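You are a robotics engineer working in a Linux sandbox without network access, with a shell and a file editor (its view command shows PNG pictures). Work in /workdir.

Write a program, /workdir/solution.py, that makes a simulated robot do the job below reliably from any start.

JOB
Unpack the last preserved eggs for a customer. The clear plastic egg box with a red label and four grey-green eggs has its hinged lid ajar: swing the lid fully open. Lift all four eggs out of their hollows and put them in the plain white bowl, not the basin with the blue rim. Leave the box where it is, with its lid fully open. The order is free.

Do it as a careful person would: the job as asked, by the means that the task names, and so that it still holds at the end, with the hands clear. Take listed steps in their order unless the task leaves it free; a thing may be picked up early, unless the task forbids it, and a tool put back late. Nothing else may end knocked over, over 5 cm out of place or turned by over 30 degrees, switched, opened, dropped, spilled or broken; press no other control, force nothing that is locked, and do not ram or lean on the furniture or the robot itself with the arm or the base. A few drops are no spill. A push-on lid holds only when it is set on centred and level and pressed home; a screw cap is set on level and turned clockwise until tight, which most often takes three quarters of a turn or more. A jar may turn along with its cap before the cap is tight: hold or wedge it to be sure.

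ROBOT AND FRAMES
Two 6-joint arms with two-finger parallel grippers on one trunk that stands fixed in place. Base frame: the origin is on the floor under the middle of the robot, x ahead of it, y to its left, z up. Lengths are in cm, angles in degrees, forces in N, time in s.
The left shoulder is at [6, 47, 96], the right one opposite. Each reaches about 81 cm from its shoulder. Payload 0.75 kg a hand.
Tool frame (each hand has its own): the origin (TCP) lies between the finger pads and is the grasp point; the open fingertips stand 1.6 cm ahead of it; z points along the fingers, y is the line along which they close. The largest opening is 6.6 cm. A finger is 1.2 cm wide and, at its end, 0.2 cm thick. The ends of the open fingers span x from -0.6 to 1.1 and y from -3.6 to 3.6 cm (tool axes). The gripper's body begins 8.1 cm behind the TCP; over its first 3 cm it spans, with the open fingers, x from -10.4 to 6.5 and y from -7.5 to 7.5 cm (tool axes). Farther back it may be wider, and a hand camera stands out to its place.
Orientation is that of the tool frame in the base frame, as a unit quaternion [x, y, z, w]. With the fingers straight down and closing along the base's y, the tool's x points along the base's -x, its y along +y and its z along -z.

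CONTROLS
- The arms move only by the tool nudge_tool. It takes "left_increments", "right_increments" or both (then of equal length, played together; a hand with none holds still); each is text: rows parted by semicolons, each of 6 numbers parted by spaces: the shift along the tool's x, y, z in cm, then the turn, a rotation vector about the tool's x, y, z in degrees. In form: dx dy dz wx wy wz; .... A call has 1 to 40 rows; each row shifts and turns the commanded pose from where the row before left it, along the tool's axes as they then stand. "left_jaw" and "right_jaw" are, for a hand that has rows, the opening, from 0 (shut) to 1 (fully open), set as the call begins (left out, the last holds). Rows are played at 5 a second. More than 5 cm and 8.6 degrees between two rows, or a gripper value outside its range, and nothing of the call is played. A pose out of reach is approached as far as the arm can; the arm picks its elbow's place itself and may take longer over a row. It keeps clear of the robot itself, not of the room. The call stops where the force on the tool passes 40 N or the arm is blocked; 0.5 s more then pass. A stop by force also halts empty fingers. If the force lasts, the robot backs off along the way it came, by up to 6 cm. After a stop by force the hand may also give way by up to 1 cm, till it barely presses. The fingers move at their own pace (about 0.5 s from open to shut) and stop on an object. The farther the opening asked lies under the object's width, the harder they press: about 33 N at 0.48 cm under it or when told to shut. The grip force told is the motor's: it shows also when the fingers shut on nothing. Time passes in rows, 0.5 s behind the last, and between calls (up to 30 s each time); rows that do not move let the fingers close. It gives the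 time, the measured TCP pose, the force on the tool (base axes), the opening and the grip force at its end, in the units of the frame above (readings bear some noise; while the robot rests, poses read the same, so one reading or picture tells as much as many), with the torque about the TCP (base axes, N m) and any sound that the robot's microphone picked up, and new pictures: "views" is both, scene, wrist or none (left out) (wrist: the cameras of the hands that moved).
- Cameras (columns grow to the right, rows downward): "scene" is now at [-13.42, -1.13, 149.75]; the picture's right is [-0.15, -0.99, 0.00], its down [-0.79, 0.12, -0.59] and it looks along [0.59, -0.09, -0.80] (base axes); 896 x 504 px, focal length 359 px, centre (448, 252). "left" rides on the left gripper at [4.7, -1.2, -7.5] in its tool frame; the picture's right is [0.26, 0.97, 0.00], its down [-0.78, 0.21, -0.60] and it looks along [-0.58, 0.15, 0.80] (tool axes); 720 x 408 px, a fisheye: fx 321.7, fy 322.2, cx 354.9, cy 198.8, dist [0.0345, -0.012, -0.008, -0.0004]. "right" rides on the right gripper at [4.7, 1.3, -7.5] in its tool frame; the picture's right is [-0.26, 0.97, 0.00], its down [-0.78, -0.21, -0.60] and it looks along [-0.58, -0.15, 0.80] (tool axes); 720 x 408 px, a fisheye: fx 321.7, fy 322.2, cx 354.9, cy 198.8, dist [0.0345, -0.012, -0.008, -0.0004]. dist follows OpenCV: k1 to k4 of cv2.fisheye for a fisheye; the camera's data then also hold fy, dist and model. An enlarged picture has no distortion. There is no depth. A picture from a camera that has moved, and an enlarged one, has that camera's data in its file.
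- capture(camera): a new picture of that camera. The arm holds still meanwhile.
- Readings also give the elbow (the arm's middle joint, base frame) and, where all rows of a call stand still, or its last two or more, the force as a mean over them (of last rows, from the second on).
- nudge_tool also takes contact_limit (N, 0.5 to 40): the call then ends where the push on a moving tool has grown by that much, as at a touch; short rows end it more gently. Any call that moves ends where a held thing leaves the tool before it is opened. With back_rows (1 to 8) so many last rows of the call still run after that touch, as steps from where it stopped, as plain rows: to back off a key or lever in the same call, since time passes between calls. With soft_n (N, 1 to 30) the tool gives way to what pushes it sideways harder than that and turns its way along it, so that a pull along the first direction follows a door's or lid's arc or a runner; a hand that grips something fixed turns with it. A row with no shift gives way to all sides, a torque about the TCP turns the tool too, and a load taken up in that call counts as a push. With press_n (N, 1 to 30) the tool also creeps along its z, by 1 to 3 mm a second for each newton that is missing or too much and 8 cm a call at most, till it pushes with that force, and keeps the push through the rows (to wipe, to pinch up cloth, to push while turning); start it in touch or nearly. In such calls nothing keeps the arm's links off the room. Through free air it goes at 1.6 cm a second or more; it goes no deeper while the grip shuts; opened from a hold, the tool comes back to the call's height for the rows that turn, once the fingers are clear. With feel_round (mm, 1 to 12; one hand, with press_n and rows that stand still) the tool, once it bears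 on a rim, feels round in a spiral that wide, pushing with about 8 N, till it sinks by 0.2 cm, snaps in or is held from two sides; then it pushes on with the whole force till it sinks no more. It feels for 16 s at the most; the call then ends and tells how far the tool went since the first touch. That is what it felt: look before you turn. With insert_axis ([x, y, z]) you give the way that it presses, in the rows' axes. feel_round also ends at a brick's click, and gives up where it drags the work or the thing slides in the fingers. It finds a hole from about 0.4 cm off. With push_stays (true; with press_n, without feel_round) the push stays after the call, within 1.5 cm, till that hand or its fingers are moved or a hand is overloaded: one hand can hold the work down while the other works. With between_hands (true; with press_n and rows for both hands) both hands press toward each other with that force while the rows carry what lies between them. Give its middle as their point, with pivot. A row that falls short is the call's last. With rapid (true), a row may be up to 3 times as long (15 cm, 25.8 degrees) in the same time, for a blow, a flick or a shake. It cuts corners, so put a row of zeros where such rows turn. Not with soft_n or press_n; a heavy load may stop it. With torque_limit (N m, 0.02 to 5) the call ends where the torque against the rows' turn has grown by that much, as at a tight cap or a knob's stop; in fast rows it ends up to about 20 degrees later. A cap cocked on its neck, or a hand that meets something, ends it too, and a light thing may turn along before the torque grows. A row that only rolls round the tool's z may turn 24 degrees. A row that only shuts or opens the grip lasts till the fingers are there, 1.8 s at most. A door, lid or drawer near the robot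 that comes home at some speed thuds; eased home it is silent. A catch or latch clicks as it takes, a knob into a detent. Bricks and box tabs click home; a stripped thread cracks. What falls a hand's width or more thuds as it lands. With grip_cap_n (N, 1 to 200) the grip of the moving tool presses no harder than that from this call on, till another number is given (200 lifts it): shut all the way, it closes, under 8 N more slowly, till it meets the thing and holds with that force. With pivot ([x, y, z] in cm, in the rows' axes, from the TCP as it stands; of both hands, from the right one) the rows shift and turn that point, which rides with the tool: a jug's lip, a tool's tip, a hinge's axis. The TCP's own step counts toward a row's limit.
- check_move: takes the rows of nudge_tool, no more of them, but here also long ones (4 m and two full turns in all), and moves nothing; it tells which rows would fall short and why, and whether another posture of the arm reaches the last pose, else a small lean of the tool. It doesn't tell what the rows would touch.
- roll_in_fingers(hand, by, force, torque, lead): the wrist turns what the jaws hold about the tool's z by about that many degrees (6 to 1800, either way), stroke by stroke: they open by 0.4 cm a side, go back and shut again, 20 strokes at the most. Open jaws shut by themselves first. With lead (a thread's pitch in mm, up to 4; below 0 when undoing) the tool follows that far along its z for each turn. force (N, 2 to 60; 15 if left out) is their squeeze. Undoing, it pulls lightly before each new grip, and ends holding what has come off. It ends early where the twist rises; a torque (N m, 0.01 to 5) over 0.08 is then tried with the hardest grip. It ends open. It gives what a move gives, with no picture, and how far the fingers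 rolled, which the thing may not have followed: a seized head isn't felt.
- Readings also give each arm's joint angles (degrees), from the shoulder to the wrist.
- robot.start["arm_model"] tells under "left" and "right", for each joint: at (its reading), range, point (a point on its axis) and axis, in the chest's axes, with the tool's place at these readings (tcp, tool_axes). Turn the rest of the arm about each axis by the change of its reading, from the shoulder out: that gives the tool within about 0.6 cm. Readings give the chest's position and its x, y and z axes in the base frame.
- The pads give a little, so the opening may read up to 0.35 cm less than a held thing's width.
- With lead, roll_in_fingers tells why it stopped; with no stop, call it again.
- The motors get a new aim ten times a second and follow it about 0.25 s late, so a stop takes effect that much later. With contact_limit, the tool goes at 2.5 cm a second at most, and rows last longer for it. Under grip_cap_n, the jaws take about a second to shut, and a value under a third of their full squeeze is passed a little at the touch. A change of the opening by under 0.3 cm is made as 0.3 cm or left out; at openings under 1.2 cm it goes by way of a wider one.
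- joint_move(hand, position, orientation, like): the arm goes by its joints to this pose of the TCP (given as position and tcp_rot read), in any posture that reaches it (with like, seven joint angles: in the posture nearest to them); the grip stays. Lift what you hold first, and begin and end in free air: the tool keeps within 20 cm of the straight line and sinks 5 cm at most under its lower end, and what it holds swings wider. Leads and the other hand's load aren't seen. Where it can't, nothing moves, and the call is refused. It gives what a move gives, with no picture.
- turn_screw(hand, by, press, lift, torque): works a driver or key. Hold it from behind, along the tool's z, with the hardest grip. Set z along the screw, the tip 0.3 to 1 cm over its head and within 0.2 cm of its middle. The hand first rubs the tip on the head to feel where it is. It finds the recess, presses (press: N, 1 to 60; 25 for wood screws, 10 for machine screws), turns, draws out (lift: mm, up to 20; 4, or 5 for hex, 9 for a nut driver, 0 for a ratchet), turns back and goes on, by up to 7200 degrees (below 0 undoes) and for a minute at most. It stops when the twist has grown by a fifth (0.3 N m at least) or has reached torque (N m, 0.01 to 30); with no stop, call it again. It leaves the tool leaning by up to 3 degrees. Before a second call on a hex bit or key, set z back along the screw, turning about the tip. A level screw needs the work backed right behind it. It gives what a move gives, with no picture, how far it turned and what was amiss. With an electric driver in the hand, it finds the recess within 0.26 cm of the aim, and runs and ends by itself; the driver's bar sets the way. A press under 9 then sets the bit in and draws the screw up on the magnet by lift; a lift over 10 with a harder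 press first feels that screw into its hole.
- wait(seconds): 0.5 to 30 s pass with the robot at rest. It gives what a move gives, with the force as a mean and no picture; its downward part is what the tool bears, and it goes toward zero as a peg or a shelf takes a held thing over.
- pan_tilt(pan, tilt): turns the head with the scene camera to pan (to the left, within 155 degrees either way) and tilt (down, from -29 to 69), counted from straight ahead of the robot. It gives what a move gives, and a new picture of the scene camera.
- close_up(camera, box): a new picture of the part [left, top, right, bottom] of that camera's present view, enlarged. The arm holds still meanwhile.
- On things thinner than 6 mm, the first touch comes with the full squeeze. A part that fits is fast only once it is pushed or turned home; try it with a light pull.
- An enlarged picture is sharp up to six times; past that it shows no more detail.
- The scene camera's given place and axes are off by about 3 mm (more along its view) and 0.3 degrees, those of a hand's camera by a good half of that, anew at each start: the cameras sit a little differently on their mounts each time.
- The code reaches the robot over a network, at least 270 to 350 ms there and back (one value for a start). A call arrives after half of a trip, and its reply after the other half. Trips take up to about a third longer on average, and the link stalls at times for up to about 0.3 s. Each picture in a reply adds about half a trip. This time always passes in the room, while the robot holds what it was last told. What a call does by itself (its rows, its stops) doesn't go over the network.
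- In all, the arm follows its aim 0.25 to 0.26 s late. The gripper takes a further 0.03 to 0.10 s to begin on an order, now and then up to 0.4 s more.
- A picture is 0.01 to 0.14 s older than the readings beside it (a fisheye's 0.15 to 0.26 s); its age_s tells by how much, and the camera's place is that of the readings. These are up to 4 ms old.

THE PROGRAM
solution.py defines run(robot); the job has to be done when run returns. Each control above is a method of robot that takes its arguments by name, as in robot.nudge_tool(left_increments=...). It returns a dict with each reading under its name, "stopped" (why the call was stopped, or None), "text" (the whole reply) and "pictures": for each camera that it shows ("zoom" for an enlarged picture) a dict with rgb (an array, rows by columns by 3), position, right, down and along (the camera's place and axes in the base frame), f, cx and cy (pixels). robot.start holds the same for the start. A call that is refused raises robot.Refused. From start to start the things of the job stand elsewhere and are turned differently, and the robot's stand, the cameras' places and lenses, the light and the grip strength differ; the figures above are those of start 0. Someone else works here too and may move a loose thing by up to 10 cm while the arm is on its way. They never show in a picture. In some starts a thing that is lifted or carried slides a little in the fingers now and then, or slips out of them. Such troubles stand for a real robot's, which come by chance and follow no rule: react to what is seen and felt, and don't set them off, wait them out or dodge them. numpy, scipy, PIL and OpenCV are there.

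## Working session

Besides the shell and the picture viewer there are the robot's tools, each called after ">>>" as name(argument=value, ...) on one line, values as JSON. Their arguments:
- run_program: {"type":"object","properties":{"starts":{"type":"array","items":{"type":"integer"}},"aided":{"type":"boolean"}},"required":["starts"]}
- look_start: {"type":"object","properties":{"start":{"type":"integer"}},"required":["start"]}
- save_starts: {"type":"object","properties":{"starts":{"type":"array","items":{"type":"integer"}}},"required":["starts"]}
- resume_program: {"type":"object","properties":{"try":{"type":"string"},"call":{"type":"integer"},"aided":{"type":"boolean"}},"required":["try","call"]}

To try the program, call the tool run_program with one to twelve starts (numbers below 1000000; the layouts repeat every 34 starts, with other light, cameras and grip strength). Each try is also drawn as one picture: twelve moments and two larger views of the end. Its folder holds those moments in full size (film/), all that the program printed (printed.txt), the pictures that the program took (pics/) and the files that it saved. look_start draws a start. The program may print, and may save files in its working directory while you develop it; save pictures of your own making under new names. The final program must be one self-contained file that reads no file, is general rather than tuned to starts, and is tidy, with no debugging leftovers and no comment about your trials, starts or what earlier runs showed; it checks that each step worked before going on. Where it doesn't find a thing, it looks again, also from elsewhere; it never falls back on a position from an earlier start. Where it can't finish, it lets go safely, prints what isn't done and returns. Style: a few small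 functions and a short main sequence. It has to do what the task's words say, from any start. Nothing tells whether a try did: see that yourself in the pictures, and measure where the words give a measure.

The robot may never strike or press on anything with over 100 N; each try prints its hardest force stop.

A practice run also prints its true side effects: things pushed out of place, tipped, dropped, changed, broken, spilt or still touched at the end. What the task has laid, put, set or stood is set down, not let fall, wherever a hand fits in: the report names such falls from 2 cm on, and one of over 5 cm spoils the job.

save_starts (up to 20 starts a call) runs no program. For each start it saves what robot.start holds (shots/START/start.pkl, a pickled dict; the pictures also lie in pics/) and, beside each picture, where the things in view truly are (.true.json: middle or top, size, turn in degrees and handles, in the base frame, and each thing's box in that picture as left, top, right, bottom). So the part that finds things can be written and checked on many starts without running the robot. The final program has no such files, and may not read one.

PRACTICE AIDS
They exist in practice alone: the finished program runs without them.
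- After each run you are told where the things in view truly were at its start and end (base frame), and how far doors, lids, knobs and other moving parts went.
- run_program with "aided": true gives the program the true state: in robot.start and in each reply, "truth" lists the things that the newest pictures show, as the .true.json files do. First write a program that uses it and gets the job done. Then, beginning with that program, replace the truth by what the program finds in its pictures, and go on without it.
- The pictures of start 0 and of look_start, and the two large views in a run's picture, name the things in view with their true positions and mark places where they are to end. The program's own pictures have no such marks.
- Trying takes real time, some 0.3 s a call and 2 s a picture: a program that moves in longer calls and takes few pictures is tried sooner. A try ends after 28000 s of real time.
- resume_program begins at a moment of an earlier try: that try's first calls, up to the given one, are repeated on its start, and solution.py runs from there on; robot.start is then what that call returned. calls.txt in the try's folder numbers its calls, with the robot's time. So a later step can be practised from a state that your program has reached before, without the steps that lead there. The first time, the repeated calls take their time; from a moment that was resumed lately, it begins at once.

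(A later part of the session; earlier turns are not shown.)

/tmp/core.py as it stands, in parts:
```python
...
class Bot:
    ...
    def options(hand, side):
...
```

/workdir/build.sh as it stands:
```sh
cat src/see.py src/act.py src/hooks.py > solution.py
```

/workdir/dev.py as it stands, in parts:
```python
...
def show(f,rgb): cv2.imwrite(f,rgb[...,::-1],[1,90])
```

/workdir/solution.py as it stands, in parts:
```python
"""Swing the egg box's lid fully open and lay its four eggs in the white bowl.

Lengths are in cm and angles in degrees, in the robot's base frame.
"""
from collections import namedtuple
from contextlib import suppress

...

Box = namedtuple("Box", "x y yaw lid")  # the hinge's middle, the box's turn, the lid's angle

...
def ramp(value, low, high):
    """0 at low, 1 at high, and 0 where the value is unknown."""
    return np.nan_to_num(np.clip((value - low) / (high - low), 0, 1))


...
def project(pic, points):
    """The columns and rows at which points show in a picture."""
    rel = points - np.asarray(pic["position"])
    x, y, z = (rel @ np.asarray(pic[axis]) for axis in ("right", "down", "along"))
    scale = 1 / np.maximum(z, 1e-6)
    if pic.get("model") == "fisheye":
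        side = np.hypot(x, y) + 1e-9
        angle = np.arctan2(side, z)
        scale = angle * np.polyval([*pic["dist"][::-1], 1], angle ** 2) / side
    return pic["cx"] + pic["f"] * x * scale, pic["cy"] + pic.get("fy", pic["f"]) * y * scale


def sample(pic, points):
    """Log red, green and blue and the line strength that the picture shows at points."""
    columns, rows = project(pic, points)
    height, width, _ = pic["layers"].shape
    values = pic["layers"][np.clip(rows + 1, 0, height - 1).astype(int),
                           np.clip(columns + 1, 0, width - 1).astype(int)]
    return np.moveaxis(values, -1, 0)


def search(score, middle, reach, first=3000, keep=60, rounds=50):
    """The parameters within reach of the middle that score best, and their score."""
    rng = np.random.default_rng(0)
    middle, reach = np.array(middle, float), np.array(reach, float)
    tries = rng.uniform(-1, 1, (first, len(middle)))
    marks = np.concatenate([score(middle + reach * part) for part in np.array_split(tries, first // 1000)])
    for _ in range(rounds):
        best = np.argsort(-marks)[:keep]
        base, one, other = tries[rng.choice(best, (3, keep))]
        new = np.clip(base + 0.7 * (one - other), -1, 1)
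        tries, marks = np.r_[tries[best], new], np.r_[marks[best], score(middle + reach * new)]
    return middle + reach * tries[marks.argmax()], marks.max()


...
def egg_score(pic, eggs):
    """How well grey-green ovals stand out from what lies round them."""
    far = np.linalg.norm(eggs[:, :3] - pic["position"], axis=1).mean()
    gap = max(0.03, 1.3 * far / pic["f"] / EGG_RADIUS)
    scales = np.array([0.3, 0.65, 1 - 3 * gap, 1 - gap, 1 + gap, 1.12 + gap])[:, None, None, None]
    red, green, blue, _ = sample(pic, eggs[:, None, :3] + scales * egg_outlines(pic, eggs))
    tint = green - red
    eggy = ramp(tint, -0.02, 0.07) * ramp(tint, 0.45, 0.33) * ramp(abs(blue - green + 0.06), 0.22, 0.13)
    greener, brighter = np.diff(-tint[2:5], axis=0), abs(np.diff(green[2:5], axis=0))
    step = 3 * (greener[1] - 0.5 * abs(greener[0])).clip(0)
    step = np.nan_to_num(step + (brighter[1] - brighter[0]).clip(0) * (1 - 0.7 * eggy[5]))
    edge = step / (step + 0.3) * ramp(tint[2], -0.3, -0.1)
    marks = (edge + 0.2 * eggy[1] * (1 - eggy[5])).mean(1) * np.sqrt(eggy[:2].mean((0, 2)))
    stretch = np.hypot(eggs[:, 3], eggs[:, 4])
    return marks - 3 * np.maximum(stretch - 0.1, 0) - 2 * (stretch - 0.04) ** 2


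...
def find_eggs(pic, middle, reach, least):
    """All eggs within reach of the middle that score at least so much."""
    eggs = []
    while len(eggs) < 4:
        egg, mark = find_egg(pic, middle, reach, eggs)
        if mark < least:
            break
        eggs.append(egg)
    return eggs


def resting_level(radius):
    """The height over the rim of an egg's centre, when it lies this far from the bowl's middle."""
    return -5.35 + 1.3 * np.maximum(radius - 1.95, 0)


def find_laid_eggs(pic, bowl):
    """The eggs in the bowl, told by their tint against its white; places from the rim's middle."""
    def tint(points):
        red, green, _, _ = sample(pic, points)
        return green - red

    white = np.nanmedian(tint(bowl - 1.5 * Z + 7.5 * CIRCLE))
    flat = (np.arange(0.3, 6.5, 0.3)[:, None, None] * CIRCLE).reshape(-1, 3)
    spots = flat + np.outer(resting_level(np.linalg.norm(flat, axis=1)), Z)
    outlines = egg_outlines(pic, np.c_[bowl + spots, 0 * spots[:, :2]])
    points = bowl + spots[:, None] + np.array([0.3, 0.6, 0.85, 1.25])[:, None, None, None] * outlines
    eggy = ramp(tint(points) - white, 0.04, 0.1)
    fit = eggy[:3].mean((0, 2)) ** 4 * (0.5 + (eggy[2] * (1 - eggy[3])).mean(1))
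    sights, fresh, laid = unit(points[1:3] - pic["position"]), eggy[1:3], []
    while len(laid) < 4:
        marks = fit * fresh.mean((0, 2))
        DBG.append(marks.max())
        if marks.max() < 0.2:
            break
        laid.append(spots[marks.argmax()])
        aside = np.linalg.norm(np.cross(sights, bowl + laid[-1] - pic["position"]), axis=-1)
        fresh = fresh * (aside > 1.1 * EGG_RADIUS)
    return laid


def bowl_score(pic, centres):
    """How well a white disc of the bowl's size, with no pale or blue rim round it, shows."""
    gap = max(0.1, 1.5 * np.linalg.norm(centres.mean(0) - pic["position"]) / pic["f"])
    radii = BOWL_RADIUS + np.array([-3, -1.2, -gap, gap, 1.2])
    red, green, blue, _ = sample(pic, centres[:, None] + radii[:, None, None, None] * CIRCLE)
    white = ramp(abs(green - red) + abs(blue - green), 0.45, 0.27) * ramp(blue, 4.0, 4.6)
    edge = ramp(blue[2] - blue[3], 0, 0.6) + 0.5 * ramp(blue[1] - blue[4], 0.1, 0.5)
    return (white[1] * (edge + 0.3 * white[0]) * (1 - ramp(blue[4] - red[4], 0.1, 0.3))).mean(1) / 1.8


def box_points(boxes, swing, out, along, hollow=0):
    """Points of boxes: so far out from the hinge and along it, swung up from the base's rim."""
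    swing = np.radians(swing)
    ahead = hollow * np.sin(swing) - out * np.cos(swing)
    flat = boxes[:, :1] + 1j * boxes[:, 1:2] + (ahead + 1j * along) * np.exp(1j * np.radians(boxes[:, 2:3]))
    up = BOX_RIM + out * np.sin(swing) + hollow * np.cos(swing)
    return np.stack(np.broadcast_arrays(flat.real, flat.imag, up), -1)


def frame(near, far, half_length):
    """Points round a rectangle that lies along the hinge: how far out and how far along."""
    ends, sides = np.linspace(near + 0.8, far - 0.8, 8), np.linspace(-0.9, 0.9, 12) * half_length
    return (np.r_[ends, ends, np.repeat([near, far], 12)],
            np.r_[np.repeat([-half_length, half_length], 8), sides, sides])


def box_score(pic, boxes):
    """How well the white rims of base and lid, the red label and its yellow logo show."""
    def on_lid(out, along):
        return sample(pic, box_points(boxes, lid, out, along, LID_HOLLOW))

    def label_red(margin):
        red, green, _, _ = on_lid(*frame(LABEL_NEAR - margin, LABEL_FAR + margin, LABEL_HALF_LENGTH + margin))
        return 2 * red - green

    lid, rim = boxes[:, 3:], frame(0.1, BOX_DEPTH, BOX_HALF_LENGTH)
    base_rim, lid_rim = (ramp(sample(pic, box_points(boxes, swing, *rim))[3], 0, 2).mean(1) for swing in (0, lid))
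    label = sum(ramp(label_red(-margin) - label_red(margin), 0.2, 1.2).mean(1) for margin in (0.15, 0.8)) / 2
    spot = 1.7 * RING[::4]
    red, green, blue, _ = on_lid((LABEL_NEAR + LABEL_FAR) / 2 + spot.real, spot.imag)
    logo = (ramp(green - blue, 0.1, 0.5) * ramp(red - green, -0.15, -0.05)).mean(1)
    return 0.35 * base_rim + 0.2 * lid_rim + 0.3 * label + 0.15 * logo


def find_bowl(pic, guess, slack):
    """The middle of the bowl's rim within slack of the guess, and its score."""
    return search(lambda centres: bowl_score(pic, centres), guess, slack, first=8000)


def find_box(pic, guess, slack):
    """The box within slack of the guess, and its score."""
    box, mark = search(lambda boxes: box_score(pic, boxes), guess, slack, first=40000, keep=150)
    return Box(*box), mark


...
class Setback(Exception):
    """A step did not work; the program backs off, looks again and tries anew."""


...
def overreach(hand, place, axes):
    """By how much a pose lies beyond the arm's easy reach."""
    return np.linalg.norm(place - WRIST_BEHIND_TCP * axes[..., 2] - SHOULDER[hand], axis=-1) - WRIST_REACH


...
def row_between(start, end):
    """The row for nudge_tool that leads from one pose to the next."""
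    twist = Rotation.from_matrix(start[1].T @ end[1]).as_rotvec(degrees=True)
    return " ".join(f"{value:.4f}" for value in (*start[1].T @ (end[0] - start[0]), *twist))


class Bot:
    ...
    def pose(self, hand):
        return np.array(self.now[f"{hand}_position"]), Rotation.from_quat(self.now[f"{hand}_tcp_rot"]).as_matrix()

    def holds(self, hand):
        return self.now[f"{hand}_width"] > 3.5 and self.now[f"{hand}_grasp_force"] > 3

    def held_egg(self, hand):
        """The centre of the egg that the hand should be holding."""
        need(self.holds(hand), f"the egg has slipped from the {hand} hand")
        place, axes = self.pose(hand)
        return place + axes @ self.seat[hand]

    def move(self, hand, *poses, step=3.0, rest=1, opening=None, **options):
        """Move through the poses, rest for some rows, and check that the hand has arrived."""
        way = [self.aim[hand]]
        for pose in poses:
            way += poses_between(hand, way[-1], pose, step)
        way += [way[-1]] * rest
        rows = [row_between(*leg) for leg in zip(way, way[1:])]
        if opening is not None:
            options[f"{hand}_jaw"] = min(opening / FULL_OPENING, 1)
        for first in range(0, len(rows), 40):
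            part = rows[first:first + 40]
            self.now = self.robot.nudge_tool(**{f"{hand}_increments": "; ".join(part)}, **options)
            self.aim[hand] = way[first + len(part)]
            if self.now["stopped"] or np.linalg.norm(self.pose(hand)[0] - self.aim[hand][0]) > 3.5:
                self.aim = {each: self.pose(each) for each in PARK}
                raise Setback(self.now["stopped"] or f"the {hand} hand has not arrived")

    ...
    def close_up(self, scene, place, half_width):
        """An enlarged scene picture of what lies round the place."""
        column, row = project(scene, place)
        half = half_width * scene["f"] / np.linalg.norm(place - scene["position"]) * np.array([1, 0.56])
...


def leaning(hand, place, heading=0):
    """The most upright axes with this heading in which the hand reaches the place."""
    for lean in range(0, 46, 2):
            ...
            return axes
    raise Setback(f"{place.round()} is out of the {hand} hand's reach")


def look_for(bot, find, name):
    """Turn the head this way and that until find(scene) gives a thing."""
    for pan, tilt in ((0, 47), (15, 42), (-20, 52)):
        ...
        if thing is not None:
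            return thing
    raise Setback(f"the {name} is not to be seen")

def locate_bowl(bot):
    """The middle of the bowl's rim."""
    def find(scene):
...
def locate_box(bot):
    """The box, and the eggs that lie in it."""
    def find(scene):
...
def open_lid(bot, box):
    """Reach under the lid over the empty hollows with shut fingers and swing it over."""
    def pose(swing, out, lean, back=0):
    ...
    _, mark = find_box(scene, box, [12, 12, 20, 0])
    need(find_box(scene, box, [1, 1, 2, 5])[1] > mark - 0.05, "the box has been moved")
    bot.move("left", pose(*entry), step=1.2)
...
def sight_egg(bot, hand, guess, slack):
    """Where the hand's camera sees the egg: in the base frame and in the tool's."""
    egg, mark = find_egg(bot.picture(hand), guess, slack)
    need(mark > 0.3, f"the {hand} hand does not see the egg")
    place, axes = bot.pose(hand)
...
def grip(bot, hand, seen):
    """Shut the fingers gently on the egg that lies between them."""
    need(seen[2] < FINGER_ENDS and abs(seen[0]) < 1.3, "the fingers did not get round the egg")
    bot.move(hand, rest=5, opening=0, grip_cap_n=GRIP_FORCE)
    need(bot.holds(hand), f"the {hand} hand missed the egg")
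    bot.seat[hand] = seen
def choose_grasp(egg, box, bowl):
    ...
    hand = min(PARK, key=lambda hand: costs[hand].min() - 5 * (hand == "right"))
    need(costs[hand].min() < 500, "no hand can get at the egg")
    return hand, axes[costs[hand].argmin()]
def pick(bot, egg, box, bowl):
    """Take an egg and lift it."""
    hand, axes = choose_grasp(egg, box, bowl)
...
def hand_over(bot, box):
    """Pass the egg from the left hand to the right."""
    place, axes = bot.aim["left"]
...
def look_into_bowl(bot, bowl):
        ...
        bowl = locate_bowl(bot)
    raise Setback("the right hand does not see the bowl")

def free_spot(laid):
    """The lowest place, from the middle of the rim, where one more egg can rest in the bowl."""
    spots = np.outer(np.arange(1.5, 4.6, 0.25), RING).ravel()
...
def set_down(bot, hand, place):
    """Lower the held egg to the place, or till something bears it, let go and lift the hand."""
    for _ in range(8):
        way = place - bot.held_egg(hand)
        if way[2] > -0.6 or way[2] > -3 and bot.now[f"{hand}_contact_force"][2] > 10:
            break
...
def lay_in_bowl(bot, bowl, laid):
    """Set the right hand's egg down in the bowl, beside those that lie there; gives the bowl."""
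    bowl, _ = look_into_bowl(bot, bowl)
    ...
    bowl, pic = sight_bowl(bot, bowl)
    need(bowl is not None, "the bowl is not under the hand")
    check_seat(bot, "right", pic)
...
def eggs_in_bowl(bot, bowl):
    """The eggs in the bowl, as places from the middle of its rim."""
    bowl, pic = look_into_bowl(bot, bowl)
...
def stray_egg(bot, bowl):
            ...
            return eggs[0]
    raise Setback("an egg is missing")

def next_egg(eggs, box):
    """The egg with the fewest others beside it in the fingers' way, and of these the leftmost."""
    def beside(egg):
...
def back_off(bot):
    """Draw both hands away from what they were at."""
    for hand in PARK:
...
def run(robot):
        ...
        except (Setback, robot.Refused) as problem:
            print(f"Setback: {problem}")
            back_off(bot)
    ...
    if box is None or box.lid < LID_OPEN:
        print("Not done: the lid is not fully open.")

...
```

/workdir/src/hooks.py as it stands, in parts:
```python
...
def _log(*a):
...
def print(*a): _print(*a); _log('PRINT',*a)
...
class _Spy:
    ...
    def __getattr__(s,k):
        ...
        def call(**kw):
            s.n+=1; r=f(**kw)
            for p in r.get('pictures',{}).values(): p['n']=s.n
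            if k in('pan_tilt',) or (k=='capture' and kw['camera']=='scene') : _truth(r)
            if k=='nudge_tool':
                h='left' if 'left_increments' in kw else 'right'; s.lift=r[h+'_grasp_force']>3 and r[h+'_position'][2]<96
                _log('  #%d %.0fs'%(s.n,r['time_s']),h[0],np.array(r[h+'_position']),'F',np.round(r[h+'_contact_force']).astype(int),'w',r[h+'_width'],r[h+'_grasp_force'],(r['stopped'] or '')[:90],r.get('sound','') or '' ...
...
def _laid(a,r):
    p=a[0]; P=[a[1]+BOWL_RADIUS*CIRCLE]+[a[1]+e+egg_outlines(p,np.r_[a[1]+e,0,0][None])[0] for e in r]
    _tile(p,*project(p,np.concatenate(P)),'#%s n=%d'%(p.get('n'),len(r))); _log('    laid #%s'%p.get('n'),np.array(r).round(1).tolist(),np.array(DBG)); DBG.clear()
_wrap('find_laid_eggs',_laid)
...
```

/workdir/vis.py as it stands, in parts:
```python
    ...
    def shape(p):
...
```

```bash
cd /workdir && cat > src/main.py <<'EOF'
"""Swing the egg box's lid fully open and lay its four eggs in the white bowl.

Things are found by fitting simple models of them to the pictures, and are looked for anew before
each step. Lengths are in cm and angles in degrees, in the base frame. A pose is a place and a
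matrix of axes.
"""
from collections import namedtuple
from contextlib import suppress
from types import SimpleNamespace

import cv2
import numpy as np
from scipy.spatial.transform import Rotation

X, Y, Z = np.eye(3)
RING = np.exp(2j * np.pi * np.arange(48) / 48)
CIRCLE = np.outer(RING.real, X) + np.outer(RING.imag, Y)

# The measures of the things.
COUNTER = 85.0
EGG_COUNT, EGG_RADIUS, EGG_LEVEL = 4, 2.25, COUNTER + 2.4
BOWL_RADIUS, BOWL_RIM = 9.45, COUNTER + 8.5
BOX_DEPTH, BOX_HALF_LENGTH, BOX_RIM = 12.85, 14.53, COUNTER + 2.8
LID_HOLLOW, LABEL_NEAR, LABEL_FAR, LABEL_HALF_LENGTH = 2.75, 1.15, 6.75, 12.65
LID_SWUNG, LID_OPEN = 155, 167

# The measures of the robot. HAND_SHAPE is the outside of an open hand, in its tool frame.
SHOULDER = {"left": np.array([6, 47, 96]), "right": np.array([6, -47, 96])}
WRIST_BEHIND_TCP, WRIST_REACH, FINGER_ENDS, FULL_OPENING = 20.0, 57.5, 1.7, 6.6
HAND_SHAPE = np.array([(x, side * y, z) for xs, y, z in (
    ((-0.6, 1.1), 3.4, 1.6), ((-1, 2.7), 4.3, -2), ((-1.5, 4), 5.5, -5),
    ((-10.4, 0, 6.5), 7.5, -8.1)) for x in xs for side in (-1, 0, 1)])

# How the hands work. LID_PATH is the fingertip's way round the hinge: swing, distance, lean.
DOWN = np.diag([-1.0, 1.0, -1.0])
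PARK = {"left": np.array([26, 45, 114]), "right": np.array([27, -43, 112])}
HOLLOW_OPENING, GRIP_FORCE, CARRY_LEVEL = 4.7, 11, COUNTER + 14
LID_PATH = np.array([(10.5, 10.4, 60), (37, 10.8, 60), (66, 10.9, 50), (90, 10.5, 40),
                     (122, 9.4, 32), (155, 8.3, 30), (178, 7.9, 29), (192, 8.0, 28)])
MOST_STEPS, MOST_SETBACKS_IN_A_ROW = 36, 6

Box = namedtuple("Box", "x y yaw lid")  # the hinge's middle, the box's turn, the lid's angle


class Setback(Exception):
    """A step did not work; the program backs off, looks again and tries anew."""


def need(condition, problem):
    if not condition:
        raise Setback(problem)


def unit(vectors):
    return vectors / np.linalg.norm(vectors, axis=-1, keepdims=True)


def turn(axis, degrees):
    return Rotation.from_rotvec(unit(axis) * degrees, degrees=True).as_matrix()


def ramp(value, low, high):
    """0 at low, 1 at high, and 0 where the value is unknown."""
    return np.nan_to_num(np.clip((value - low) / (high - low), 0, 1))


# Finding things in pictures

def prepare(pic):
    """Add the picture's log colours and a map of its thin bright lines, in a border of NaN."""
    colours = np.log(cv2.GaussianBlur(pic["rgb"].astype(np.float32), (0, 0), 1.1) + 8)
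    lines = np.tanh(cv2.morphologyEx(colours[..., 1], cv2.MORPH_TOPHAT, np.ones((9, 9))) / 0.25)
    layers = np.dstack([colours, lines + cv2.GaussianBlur(lines, (0, 0), 3)])
    return dict(pic, layers=np.pad(layers, [(1, 1), (1, 1), (0, 0)], constant_values=np.nan))


def project(pic, points):
    """The columns and rows at which points show in a picture."""
    sight = points - np.asarray(pic["position"])
    x, y, z = (sight @ np.asarray(pic[axis]) for axis in ("right", "down", "along"))
    scale = 1 / np.maximum(z, 1e-6)
    if pic.get("model") == "fisheye":
        side = np.hypot(x, y) + 1e-9
        angle = np.arctan2(side, z)
        scale = angle * np.polyval([*pic["dist"][::-1], 1], angle ** 2) / side
    return pic["cx"] + pic["f"] * x * scale, pic["cy"] + pic.get("fy", pic["f"]) * y * scale


def sample(pic, points):
    """Log red, green and blue and the line strength that the picture shows at points."""
    columns, rows = project(pic, points)
    height, width, _ = pic["layers"].shape
    values = pic["layers"][np.clip(rows + 1, 0, height - 1).astype(int),
                           np.clip(columns + 1, 0, width - 1).astype(int)]
    return np.moveaxis(values, -1, 0)


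def search(score, middle, reach, first=3000, keep=60):
    """The parameters within reach of the middle that score best, and their score."""
    rng = np.random.default_rng(0)
    middle, reach = np.array(middle, float), np.array(reach, float)
    tries = rng.uniform(-1, 1, (first, len(middle)))
    parts = np.array_split(tries, first // 1000)
    marks = np.concatenate([score(middle + reach * part) for part in parts])
    for _ in range(50):
        best = np.argsort(-marks)[:keep]
        base, one, other = tries[rng.choice(best, (3, keep))]
        new = np.clip(base + 0.7 * (one - other), -1, 1)
        tries, marks = np.r_[tries[best], new], np.r_[marks[best], score(middle + reach * new)]
    return middle + reach * tries[marks.argmax()], marks.max()


def egg_outlines(pic, eggs):
    """Offsets from centre to outline, for rows of an egg's centre and its stretch to an oval."""
    sight = eggs[:, :3] - pic["position"]
    across = unit(np.cross(pic["down"], sight))
    upward = np.cross(unit(sight), across)
    stretch = eggs[:, 3:4] + 1j * eggs[:, 4:5]
    oval = (RING * (1 + abs(stretch)) + stretch * RING.conj()) * EGG_RADIUS
    oval /= np.sqrt(np.maximum(1 - EGG_RADIUS ** 2 / (sight ** 2).sum(1, keepdims=True), 0.1))
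    return oval.real[..., None] * across[:, None] + oval.imag[..., None] * upward[:, None]


def egg_score(pic, eggs):
    """How well grey-green ovals stand out from what lies round them."""
    far = np.linalg.norm(eggs[:, :3] - pic["position"], axis=1).mean()
    gap = max(0.03, 1.3 * far / pic["f"] / EGG_RADIUS)
    scales = np.array([0.3, 0.65, 1 - 3 * gap, 1 - gap, 1 + gap, 1.12 + gap])[:, None, None, None]
    red, green, blue, _ = sample(pic, eggs[:, None, :3] + scales * egg_outlines(pic, eggs))
    tint, cast = green - red, abs(blue - green + 0.06)
    eggy = ramp(tint, -0.02, 0.07) * ramp(tint, 0.45, 0.33) * ramp(cast, 0.22, 0.13)
    greener, brighter = np.diff(-tint[2:5], axis=0), abs(np.diff(green[2:5], axis=0))
    step = 3 * (greener[1] - 0.5 * abs(greener[0])).clip(0)
    step = np.nan_to_num(step + (brighter[1] - brighter[0]).clip(0) * (1 - 0.7 * eggy[5]))
    edge = step / (step + 0.3) * ramp(tint[2], -0.3, -0.1)
    marks = (edge + 0.2 * eggy[1] * (1 - eggy[5])).mean(1) * np.sqrt(eggy[:2].mean((0, 2)))
    stretch = np.hypot(eggs[:, 3], eggs[:, 4])
    return marks - 3 * np.maximum(stretch - 0.1, 0) - 2 * (stretch - 0.04) ** 2


def find_egg(pic, guess, slack, others=()):
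    """The centre of an egg within slack of the guess that is none of the others, and its score."""
    def score(eggs):
        sight = unit(eggs[:, :3] - pic["position"])
        apart = [np.linalg.norm(np.cross(sight, egg - pic["position"]), axis=1) for egg in others]
        return egg_score(pic, eggs) - sum(distance < 2.6 for distance in apart)
    egg, mark = search(score, [*guess, 0, 0], [*(np.ones(3) * slack), 0.1, 0.1])
    return egg[:3], mark


def find_eggs(pic, middle, reach, least):
    """All eggs within reach of the middle that score at least so much."""
    eggs = []
    while len(eggs) < EGG_COUNT:
        egg, mark = find_egg(pic, middle, reach, eggs)
        if mark < least:
            break
        eggs.append(egg)
    return eggs


def resting_level(radius):
    """The height over the rim of an egg's centre, when it lies this far from the bowl's middle."""
    return -5.35 + 1.3 * np.maximum(radius - 1.95, 0)


def find_laid_eggs(pic, bowl):
    """The eggs in the bowl, told by their tint against its white; places from the rim's middle."""
    def tint(points):
        red, green, _, _ = sample(pic, points)
        return green - red

    flat = (np.arange(0.3, 6.5, 0.3)[:, None, None] * CIRCLE).reshape(-1, 3)
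    spots = flat + np.outer(resting_level(np.linalg.norm(flat, axis=1)), Z)
    outlines = egg_outlines(pic, np.c_[bowl + spots, 0 * spots[:, :2]])
    points = bowl + spots[:, None] + np.multiply.outer([0.3, 0.6, 0.85, 1.25], outlines)
    eggy = ramp(tint(points) - np.nanmedian(tint(bowl - 1.5 * Z + 7.5 * CIRCLE)), 0.04, 0.1)
    fit = eggy[:3].mean((0, 2)) ** 4 * (0.5 + (eggy[2] * (1 - eggy[3])).mean(1))
    sights, unexplained, laid = unit(points[1:3] - pic["position"]), eggy[1:3], []
    while len(laid) < EGG_COUNT:
        marks = fit * unexplained.mean((0, 2))
        if marks.max() < 0.2:
            break
        laid.append(spots[marks.argmax()])
        aside = np.linalg.norm(np.cross(sights, bowl + laid[-1] - pic["position"]), axis=-1)
        unexplained = unexplained * (aside > 1.1 * EGG_RADIUS)
    return laid


def bowl_score(pic, centres):
    """How well a white disc of the bowl's size, with no pale or blue rim round it, shows."""
    gap = max(0.1, 1.5 * np.linalg.norm(centres.mean(0) - pic["position"]) / pic["f"])
    radii = BOWL_RADIUS + np.array([-3, -1.2, -gap, gap, 1.2])
    red, green, blue, _ = sample(pic, centres[:, None] + radii[:, None, None, None] * CIRCLE)
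    white = ramp(abs(green - red) + abs(blue - green), 0.45, 0.27) * ramp(blue, 4.0, 4.6)
    edge = ramp(blue[2] - blue[3], 0, 0.6) + 0.5 * ramp(blue[1] - blue[4], 0.1, 0.5)
    plain = 1 - ramp(blue[4] - red[4], 0.1, 0.3)
    return (white[1] * (edge + 0.3 * white[0]) * plain).mean(1) / 1.8


def find_bowl(pic, guess, slack):
    """The middle of the bowl's rim within slack of the guess, and its score."""
    return search(lambda centres: bowl_score(pic, centres), guess, slack, first=8000)


def box_points(boxes, swing, out, along, hollow=0):
    """Points of boxes: so far out from the hinge and along it, swung up from the base's rim."""
    swing, heading = np.radians(swing), np.exp(1j * np.radians(boxes[:, 2:3]))
    ahead = hollow * np.sin(swing) - out * np.cos(swing)
    flat = boxes[:, :1] + 1j * boxes[:, 1:2] + (ahead + 1j * along) * heading
    up = BOX_RIM + out * np.sin(swing) + hollow * np.cos(swing)
    return np.stack(np.broadcast_arrays(flat.real, flat.imag, up), -1)


def box_point(box, swing, out, along):
    return box_points(np.array([box]), swing, out, along)[0, 0]


def frame(near, far, half_length):
    """Points round a rectangle that lies along the hinge: how far out and how far along."""
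    ends, sides = np.linspace(near + 0.8, far - 0.8, 8), np.linspace(-0.9, 0.9, 12) * half_length
    return (np.r_[ends, ends, np.repeat([near, far], 12)],
            np.r_[np.repeat([-half_length, half_length], 8), sides, sides])


def box_score(pic, boxes):
    """How well the white rims of base and lid, the red label and its yellow logo show."""
    def rim(swing):
        points = box_points(boxes, swing, *frame(0.1, BOX_DEPTH, BOX_HALF_LENGTH))
        return ramp(sample(pic, points)[3], 0, 2).mean(1)

    def on_lid(out, along):
        return sample(pic, box_points(boxes, boxes[:, 3:], out, along, LID_HOLLOW))

    def redness(margin):
        edge = frame(LABEL_NEAR - margin, LABEL_FAR + margin, LABEL_HALF_LENGTH + margin)
        red, green, _, _ = on_lid(*edge)
        return 2 * red - green

    label = sum(ramp(redness(-gap) - redness(gap), 0.2, 1.2).mean(1) for gap in (0.15, 0.8)) / 2
    spot = 1.7 * RING[::4]
    red, green, blue, _ = on_lid((LABEL_NEAR + LABEL_FAR) / 2 + spot.real, spot.imag)
    logo = (ramp(green - blue, 0.1, 0.5) * ramp(red - green, -0.15, -0.05)).mean(1)
    return 0.35 * rim(0) + 0.2 * rim(boxes[:, 3:]) + 0.3 * label + 0.15 * logo


def find_box(pic, guess, slack):
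    """The box within slack of the guess, and its score."""
    box, mark = search(lambda boxes: box_score(pic, boxes), guess, slack, first=40000, keep=150)
    return Box(*box), mark


# Moving the hands

def overreach(hand, place, axes):
    """By how much a pose lies beyond the arm's easy reach."""
    wrist = place - WRIST_BEHIND_TCP * axes[..., 2]
    return np.linalg.norm(wrist - SHOULDER[hand], axis=-1) - WRIST_REACH


def leaning(hand, place, heading=0):
    """The most upright axes with this heading in which the hand reaches the place."""
    for lean in range(0, 46, 2):
        axes = turn(np.cross(place - SHOULDER[hand], Z), lean) @ turn(Z, heading) @ DOWN
        if overreach(hand, place, axes) < 0:
            return axes
    raise Setback(f"{place.round()} is out of the {hand} hand's reach")


def twist_between(start, end):
    return Rotation.from_matrix(start[1].T @ end[1]).as_rotvec(degrees=True)


def poses_between(hand, start, end, step):
    """Poses a step apart that lead straight to the end, drawn in where the arm would stretch."""
    way, twist = end[0] - start[0], twist_between(start, end)
    count = int(max(np.linalg.norm(way) / step, np.linalg.norm(twist) / min(7, 3 * step))) + 1
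    for share in np.arange(1, count + 1) / count:
        place = start[0] + share * way
        axes = start[1] @ Rotation.from_rotvec(share * twist, degrees=True).as_matrix()
        inward = unit((SHOULDER[hand] - place) * (X + Y))
        yield place + max(overreach(hand, place, axes) - 0.8, 0) * inward, axes


def row_between(start, end):
    """The row for nudge_tool that leads from one pose to the next."""
    row = np.r_[start[1].T @ (end[0] - start[0]), twist_between(start, end)]
    return " ".join(f"{value:.4f}" for value in row)


class Bot:
    """The robot, its newest readings, where its hands were sent and where they hold an egg."""

    def __init__(self, robot):
        self.robot, self.now = robot, robot.start
        self.aim = {hand: self.pose(hand) for hand in PARK}
        self.seat = {hand: np.array([0.3, 0, 0.8]) for hand in PARK}

    def pose(self, hand):
        axes = Rotation.from_quat(self.now[f"{hand}_tcp_rot"]).as_matrix()
        return np.array(self.now[f"{hand}_position"]), axes

    def in_tool(self, hand, point):
        place, axes = self.pose(hand)
        return axes.T @ (point - place)

    def holds(self, hand):
        return self.now[f"{hand}_width"] > 3.5 and self.now[f"{hand}_grasp_force"] > 3

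    def held_egg(self, hand):
        """The centre of the egg that the hand should be holding."""
        need(self.holds(hand), f"the egg has slipped from the {hand} hand")
        place, axes = self.pose(hand)
        return place + axes @ self.seat[hand]

    def raised(self, hand):
        """The hand's pose, brought up to the carrying level if it is lower."""
        place, axes = self.aim[hand]
        return np.r_[place[:2], max(place[2], CARRY_LEVEL)], axes

    def move(self, hand, *poses, step=3.0, rest=1, opening=None, **options):
        """Move through the poses, rest for some rows, and check that the hand has arrived."""
        way = [self.aim[hand]]
        for pose in poses:
            way += poses_between(hand, way[-1], pose, step)
        way += [way[-1]] * rest
        rows = [row_between(*leg) for leg in zip(way, way[1:])]
        if opening is not None:
            options[f"{hand}_jaw"] = min(opening / FULL_OPENING, 1)
        for first in range(0, len(rows), 40):
            part = rows[first:first + 40]
            self.now = self.robot.nudge_tool(**{f"{hand}_increments": "; ".join(part)}, **options)
            self.aim[hand] = way[first + len(part)]
            if self.now["stopped"] or np.linalg.norm(self.in_tool(hand, self.aim[hand][0])) > 3.5:
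                self.aim = {each: self.pose(each) for each in PARK}
                raise Setback(self.now["stopped"] or f"the {hand} hand has not arrived")

    def shift(self, hand, by, **options):
        place, axes = self.aim[hand]
        self.move(hand, (place + by, axes), **options)

    def park(self, hand):
        if np.linalg.norm(self.aim[hand][0] - PARK[hand]) > 3:
            self.move(hand, (PARK[hand], DOWN))

    def picture(self, camera):
        return prepare(self.robot.capture(camera=camera)["pictures"][camera])

    def close_up(self, scene, place, half_width):
        """An enlarged scene picture of what lies round the place."""
        pixels = half_width * scene["f"] / np.linalg.norm(place - scene["position"])
        half = pixels * np.array([1, 0.56])
        middle = np.clip(project(scene, place), half, scene["rgb"].shape[1::-1] - half)
        box = [int(edge) for edge in (*(middle - half), *(middle + half))]
        return prepare(self.robot.close_up(camera="scene", box=box)["pictures"]["zoom"])


# Looking

def look_for(bot, find, name):
    """Turn the head this way and that until find(scene) gives a thing."""
    for pan, tilt in ((0, 47), (15, 42), (-20, 52)):
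        thing = find(prepare(bot.robot.pan_tilt(pan=pan, tilt=tilt)["pictures"]["scene"]))
        if thing is not None:
            return thing
    raise Setback(f"the {name} is not to be seen")


def locate_bowl(bot):
    """The middle of the bowl's rim."""
    def find(scene):
        bowl, mark = find_bowl(scene, [48, -12, BOWL_RIM], [24, 42, 0])
        return bowl if mark > 0.65 else None
    return look_for(bot, find, "bowl")


def locate_box(bot):
    """The box, and the eggs that lie in it."""
    def find(scene):
        fits = [find_box(scene, [50, 15, 0, lid], [18, 25, 25, 45]) for lid in (45, 135)]
        box, _ = max(fits, key=lambda fit: fit[1])
        near = bot.close_up(scene, box_point(box, 0, 0, 0), 28)
        box, mark = find_box(near, box._replace(lid=90), [1.5, 1.5, 3, 90])
        middle = np.r_[box_point(box, 0, BOX_DEPTH / 2, 0)[:2], EGG_LEVEL]
        return (box, find_eggs(near, middle, [8, 16, 0], 0.6)) if mark > 0.5 else None
    return look_for(bot, find, "egg box")


def sight_egg(bot, hand, guess, slack):
    """Where the hand's camera sees the egg: in the base frame and in the tool's."""
    egg, mark = find_egg(bot.picture(hand), guess, slack)
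    need(mark > 0.3, f"the {hand} hand does not see the egg")
    return egg, bot.in_tool(hand, egg)


def check_seat(bot, hand, pic):
    """Check that the hand still has the egg, and note where it sits in the fingers now."""
    egg, mark = find_egg(pic, bot.held_egg(hand), 1.5)
    if mark > 0.3:
        bot.seat[hand] = bot.in_tool(hand, egg)


def sight_bowl(bot, bowl):
    """The bowl in a picture from the right hand (None if not where expected), and the picture."""
    pic = bot.picture("right")
    seen, mark = find_bowl(pic, bowl, [12, 12, 2])
    return seen if mark > 0.12 and np.linalg.norm(seen - bowl) < 4.5 else None, pic


def look_into_bowl(bot, bowl):
    """Bring the right hand's camera over the bowl; gives the bowl as seen, and the picture."""
    for _ in range(3):
        place = bowl + [-6, 0, 10]
        bot.move("right", bot.raised("right"), (place, leaning("right", place)), step=2)
        seen, pic = sight_bowl(bot, bowl)
        if seen is not None:
            return seen, pic
        bot.park("right")
        bowl = locate_bowl(bot)
    raise Setback("the right hand does not see the bowl")


def eggs_in_bowl(bot, bowl):
    """The eggs in the bowl, as places from the middle of its rim."""
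    bowl, pic = look_into_bowl(bot, bowl)
    laid = find_laid_eggs(pic, bowl)
    bot.park("right")
    return laid


def stray_egg(bot, bowl):
    """An egg that lies on the counter, sought from the head and then from beside the bowl."""
    def outside_bowl(pic):
        for egg in find_eggs(pic, [48, -5, EGG_LEVEL], [24, 48, 0], 0.55):
            sight = egg - pic["position"]
            at_rim = egg + sight * (BOWL_RIM - egg[2]) / sight[2]
            if np.linalg.norm(at_rim - bowl) > BOWL_RADIUS - 0.5:
                yield egg

    scene = bot.picture("scene")
    for guess in outside_bowl(scene):
        egg, mark = find_egg(bot.close_up(scene, guess, 14), guess, [1.5, 1.5, 0])
        if mark > 0.55:
            return egg
    for side in (12, -12):
        bot.move("right", (bowl + [2, side, 14], leaning("right", bowl)), opening=FULL_OPENING)
        eggs = list(outside_bowl(bot.picture("right")))
        bot.park("right")
        if eggs:
            return eggs[0]
    raise Setback("an egg is missing")


# The steps of the job

def open_lid(bot, box):
    """Reach under the lid over the empty hollows with shut fingers and swing it over."""
    def pose(swing, out, lean, back=0):
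        axes = turn(Z, box.yaw) @ turn(Y, -lean) @ DOWN
        way_in = turn(Z, box.yaw) @ turn(Y, swing - LID_PATH[0, 0]) @ X
        return box_point(box, swing, out, 6) - 1.6 * axes[:, 2] - back * way_in, axes

    swing = max(box.lid - 13, 0.45 * box.lid)
    entry = [swing] + [np.interp(swing, LID_PATH[:, 0], LID_PATH[:, i]) for i in (1, 2)]
    place, axes = pose(*entry, back=7)
    bot.move("left", (place - 8 * axes[:, 2] + 2 * Z, axes), (place, axes), opening=0)
    scene = bot.picture("scene")
    _, elsewhere = find_box(scene, box, [12, 12, 20, 0])
    need(find_box(scene, box, [1, 1, 2, 5])[1] > elsewhere - 0.05, "the box has been moved")
    bot.move("left", pose(*entry), step=1.2)
    bot.move("left", *(pose(*stop) for stop in LID_PATH if stop[0] > swing + 5), step=1.2)
    bot.move("left", pose(146, 7.2, 30), pose(78, 14.3, 20))


def next_egg(eggs, box):
    """The egg with the fewest others beside it in the fingers' way, and of these the leftmost."""
    def beside(egg):
        offsets = abs((np.array(eggs) - egg) @ turn(Z, box.yaw))
        return np.sum((offsets[:, 0] < 3) & (offsets[:, 1] < 7))
    return min(eggs, key=lambda egg: (beside(egg), -egg[1]))


def choose_grasp(egg, box, bowl):
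    """A hand and its axes: closing level along the box, as upright as reach and room allow."""
    angles = np.mgrid[-90:91:15, -36:37:3, -30:31:3].reshape(3, -1).T
    axes = Rotation.from_euler("ZYX", angles + [box.yaw, 0, 0], degrees=True).as_matrix() @ DOWN
    x, y, z = np.moveaxis(egg + (HAND_SHAPE - Z) @ axes.transpose(0, 2, 1), -1, 0)
    wall = BOWL_RADIUS - np.clip(BOWL_RIM - z - 1.5, 0, 9) / 1.3
    from_bowl = np.maximum(np.hypot(x - bowl[0], y - bowl[1]) - wall, z - BOWL_RIM)
    cramped = -np.minimum(from_bowl - 0.6, z - COUNTER - 0.5).min(1).clip(max=0)
    awkward = 2 * abs(angles[:, 0]) + np.hypot(angles[:, 1], 2.5 * angles[:, 2]) + 200 * cramped
    costs = {hand: awkward + 1000 * (overreach(hand, egg + 3 * Z, axes) > 0) for hand in PARK}
    hand = min(PARK, key=lambda hand: costs[hand].min() - 5 * (hand == "right"))
    need(costs[hand].min() < 500, "no hand can get at the egg")
    return hand, axes[costs[hand].argmin()]


def steer(bot, hand, egg, depth, opening, push=0):
    """Lead the fingers round the egg by the hand's camera; gives its place in the tool frame."""
    seat = np.array([0.3, np.clip(bot.seat[hand][1], -0.3, 0.3), depth])
    egg, seen = sight_egg(bot, hand, egg, 3.5)
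    for side, back in ((0, 4), (0, 2.2), (push, 1.6), (0, 1), (0, 0.3), (0, 0)):
        miss = seen - seat - [0, side, back]
        if back < 1:
            if seen[2] < depth + 0.2:
                break
            miss[2] = min(miss[2], 0.8)
        bot.shift(hand, bot.pose(hand)[1] @ miss, step=0.3 + back / 4, opening=opening)
        egg, seen = sight_egg(bot, hand, egg, 1.5)
    return seen


def grip(bot, hand, seen):
    """Shut the fingers gently on the egg that lies between them."""
    need(seen[2] < FINGER_ENDS + 0.4 and abs(seen[0]) < 1.3, "the fingers are not round the egg")
    bot.move(hand, rest=5, opening=0, grip_cap_n=GRIP_FORCE)
    need(bot.holds(hand), f"the {hand} hand missed the egg")
    bot.seat[hand] = seen


def pick(bot, egg, box, bowl):
    """Take an egg and lift it."""
    hand, axes = choose_grasp(egg, box, bowl)
    ahead, aside, _ = (egg - box_point(box, 0, BOX_DEPTH / 2, 0)) @ turn(Z, box.yaw)
    in_hollow = abs(ahead) < 4.5 and abs(aside) < 12.5
    depth, opening = (1.0, HOLLOW_OPENING) if in_hollow else (0.6, FULL_OPENING)
    approach = [(egg - axes @ [-1, 0, back], axes) for back in (15, 8.5)]
    bot.move(hand, *approach, opening=FULL_OPENING)
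    seen = steer(bot, hand, egg, depth, opening)
    if in_hollow and abs(aside) > 8 and seen[2] > FINGER_ENDS:
        # A finger stands on the rim at the box's end: roll the egg off that wall to make room.
        bot.shift(hand, 7 * Z, step=1)
        seen = steer(bot, hand, egg, depth, opening, push=np.sign(aside))
    grip(bot, hand, seen)
    if in_hollow and box.lid < LID_OPEN:
        # The lid leans on something behind the box: draw the box a little, so that it drops.
        draw = np.clip(0.25 * (LID_OPEN - box.lid), 0.6, 2)
        bot.shift(hand, -draw * turn(Z, box.yaw) @ X, step=0.3)
    bot.shift(hand, 7 * Z, step=1)
    check_seat(bot, hand, bot.picture(hand))


def hand_over(bot, box):
    """Pass the egg from the left hand to the right."""
    giving, taking = turn(X, -55) @ turn(Z, -90) @ DOWN, turn(X, 55) @ DOWN
    meeting = np.array([min(box.x - 5, 50), 2, CARRY_LEVEL])
    bot.move("left", bot.raised("left"), (meeting - giving @ bot.seat["left"], giving), step=2)
    approach = [(bot.held_egg("left") - back * taking[:, 2], taking) for back in (15, 9)]
    bot.move("right", *approach, opening=FULL_OPENING)
    grip(bot, "right", steer(bot, "right", bot.held_egg("left"), 0.5, FULL_OPENING))
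    bot.move("left", rest=2, opening=FULL_OPENING)
    bot.shift("left", -10 * giving[:, 2], step=1.5)
    check_seat(bot, "right", bot.picture("right"))
    bot.park("left")


def free_spot(laid):
    """The lowest place, from the middle of the rim, where one more egg can rest in the bowl."""
    spots = np.outer(np.arange(1.5, 4.6, 0.25), RING).ravel()
    level = resting_level(abs(spots))
    for x, y, z in laid:
        overlap = 25 - abs(spots - complex(x, y)) ** 2
        level = np.where(overlap > 0, np.maximum(level, z + np.sqrt(abs(overlap))), level)
    best = np.argmin(level + 0.02 * abs(spots.imag) + 0.01 * spots.real)
    return np.array([spots[best].real, spots[best].imag, level[best]])


def set_down(bot, hand, place):
    """Lower the held egg to the place, or till something bears it, let go and lift the hand."""
    for _ in range(8):
        way = place - bot.held_egg(hand)
        borne = way[2] > -3 and bot.now[f"{hand}_contact_force"][2] > 10
        if way[2] > -0.6 or borne:
            break
        way[2] = min(way[2] + 3, max(way[2] + 0.3, -1))
        bot.shift(hand, way, step=max(0.25, -way[2] / 6))
    bot.move(hand, rest=3, opening=bot.now[f"{hand}_width"] + 1.2)
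    bot.shift(hand, 11 * Z, step=1.5)


def lay_in_bowl(bot, bowl, laid):
    """Set the right hand's egg down in the bowl, beside those that lie there; gives the bowl."""
    bowl, _ = look_into_bowl(bot, bowl)
    spot = free_spot(laid)
    heading = (np.degrees(np.arctan2(spot[1], spot[0])) + 90) % 180 - 90
    axes = leaning("right", bowl + spot + 3 * Z, heading)
    bot.move("right", (bowl + [*spot[:2], 5] - axes @ bot.seat["right"], axes), step=2)
    bowl, pic = sight_bowl(bot, bowl)
    need(bowl is not None, "the bowl is not under the hand")
    check_seat(bot, "right", pic)
    set_down(bot, "right", bowl + spot)
    return bowl


def back_off(bot):
    """Draw both hands away from what they were at."""
    for hand in PARK:
        place, axes = bot.aim[hand]
        if place[2] < CARRY_LEVEL + 5:
            with suppress(Setback, bot.robot.Refused):
                if not bot.holds(hand):
                    bot.shift(hand, -7 * axes[:, 2], step=1.5)
                bot.move(hand, bot.raised(hand), step=1.5)


def let_go(bot, known):
    """Lay down an egg that is still held, in a hollow or beside the bowl, and park the hands."""
    for hand in PARK:
        with suppress(Setback, bot.robot.Refused):
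            if bot.holds(hand):
                x, y, _ = box_point(known.box, 0, 3.5, 5.4)
                place = np.array([x, y if hand == "left" else known.bowl[1] - 22, EGG_LEVEL])
                axes = leaning(hand, place + 3 * Z, known.box.yaw)
                bot.move(hand, (place + 15 * Z, axes), step=2)
                set_down(bot, hand, place)
            bot.park(hand)


# The main sequence

def survey(bot, known):
    """Look at bowl and box with the hands out of the way; gives the eggs left in the box."""
    for hand in PARK:
        bot.park(hand)
    known.bowl = locate_bowl(bot)
    known.box, eggs = locate_box(bot)
    if known.box.lid > LID_SWUNG and len(eggs) + len(known.laid) != EGG_COUNT:
        known.laid = eggs_in_bowl(bot, known.bowl)
    return eggs


def next_step(bot, known):
    """Do the step that is due; gives False when none is left."""
    if bot.holds("left"):
        hand_over(bot, known.box)
    elif bot.holds("right"):
        known.bowl = lay_in_bowl(bot, known.bowl, known.laid)
        known.laid = eggs_in_bowl(bot, known.bowl)
    else:
        eggs = survey(bot, known)
        if known.box.lid <= LID_SWUNG:
            open_lid(bot, known.box)
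        elif eggs:
            pick(bot, next_egg(eggs, known.box), known.box, known.bowl)
        elif len(known.laid) < EGG_COUNT:
            pick(bot, stray_egg(bot, known.bowl), known.box, known.bowl)
        else:
            return False
    return True


def run(robot):
    bot, known, setbacks = Bot(robot), SimpleNamespace(box=None, bowl=None, laid=[]), 0
    for _ in range(MOST_STEPS):
        try:
            if setbacks == MOST_SETBACKS_IN_A_ROW or not next_step(bot, known):
                break
            setbacks = 0
        except (Setback, robot.Refused) as problem:
            print(f"Setback: {problem}")
            setbacks += 1
            back_off(bot)
    let_go(bot, known)
    if len(known.laid) < EGG_COUNT:
        print(f"Not done: only {len(known.laid)} of the {EGG_COUNT} eggs are in the bowl.")
    if known.box is None or known.box.lid < LID_OPEN:
        print("Not done: the lid is not fully open.")
EOF
awk 'length>100{print FILENAME": "FNR": "length}' src/main.py; wc -l src/main.py; python -m pyflakes src/main.py 2>/dev/null; python -c "import sys; sys.path.insert(0,'src'); import main"
sed -i "s/,np.array(DBG)); DBG.clear()/)/" src/hooks.py; grep -n "laid #" src/hooks.py
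echo 'cat src/main.py src/hooks.py > solution.py' > build.sh
```

```text
667 src/main.py
63:    _tile(p,*project(p,np.concatenate(P)),'#%s n=%d'%(p.get('n'),len(r))); _log('    laid #%s'%p.get('n'),np.array(r).round(1).tolist())
```

```bash
cd /workdir && cp src/exp.py src/exp_drop.py && cat > src/exp.py <<'EOF'

# experiment: stale estimates, as if someone had moved the things after the look
_B=[0,0]
_lb,_lw=locate_box,locate_bowl
def locate_box(bot):
    box,eggs=_lb(bot); _B[0]+=1
    d={1:(-3,5),3:(-2,7.5),5:(3,-3),7:(0,-9)}.get(_B[0])
    if d:
        _log('PRINT FAKE box',d); box=box._replace(x=box.x+d[0],y=box.y+d[1]); eggs=[e+[*d,0] for e in eggs]
    return box,eggs
_lay=lay_in_bowl
def lay_in_bowl(bot,bowl,laid):
    _B[1]+=1
    d={1:(-5,8),2:(0,-10),3:(2.5,2.5),4:(6,-4)}.get(_B[1],(0,0)); _log('PRINT FAKE bowl',d)
    return _lay(bot,bowl+[*d,0],laid)
EOF
cat src/main.py src/hooks.py src/exp.py > solution.py; python -c "import solution"
```

```text
(no output)
```

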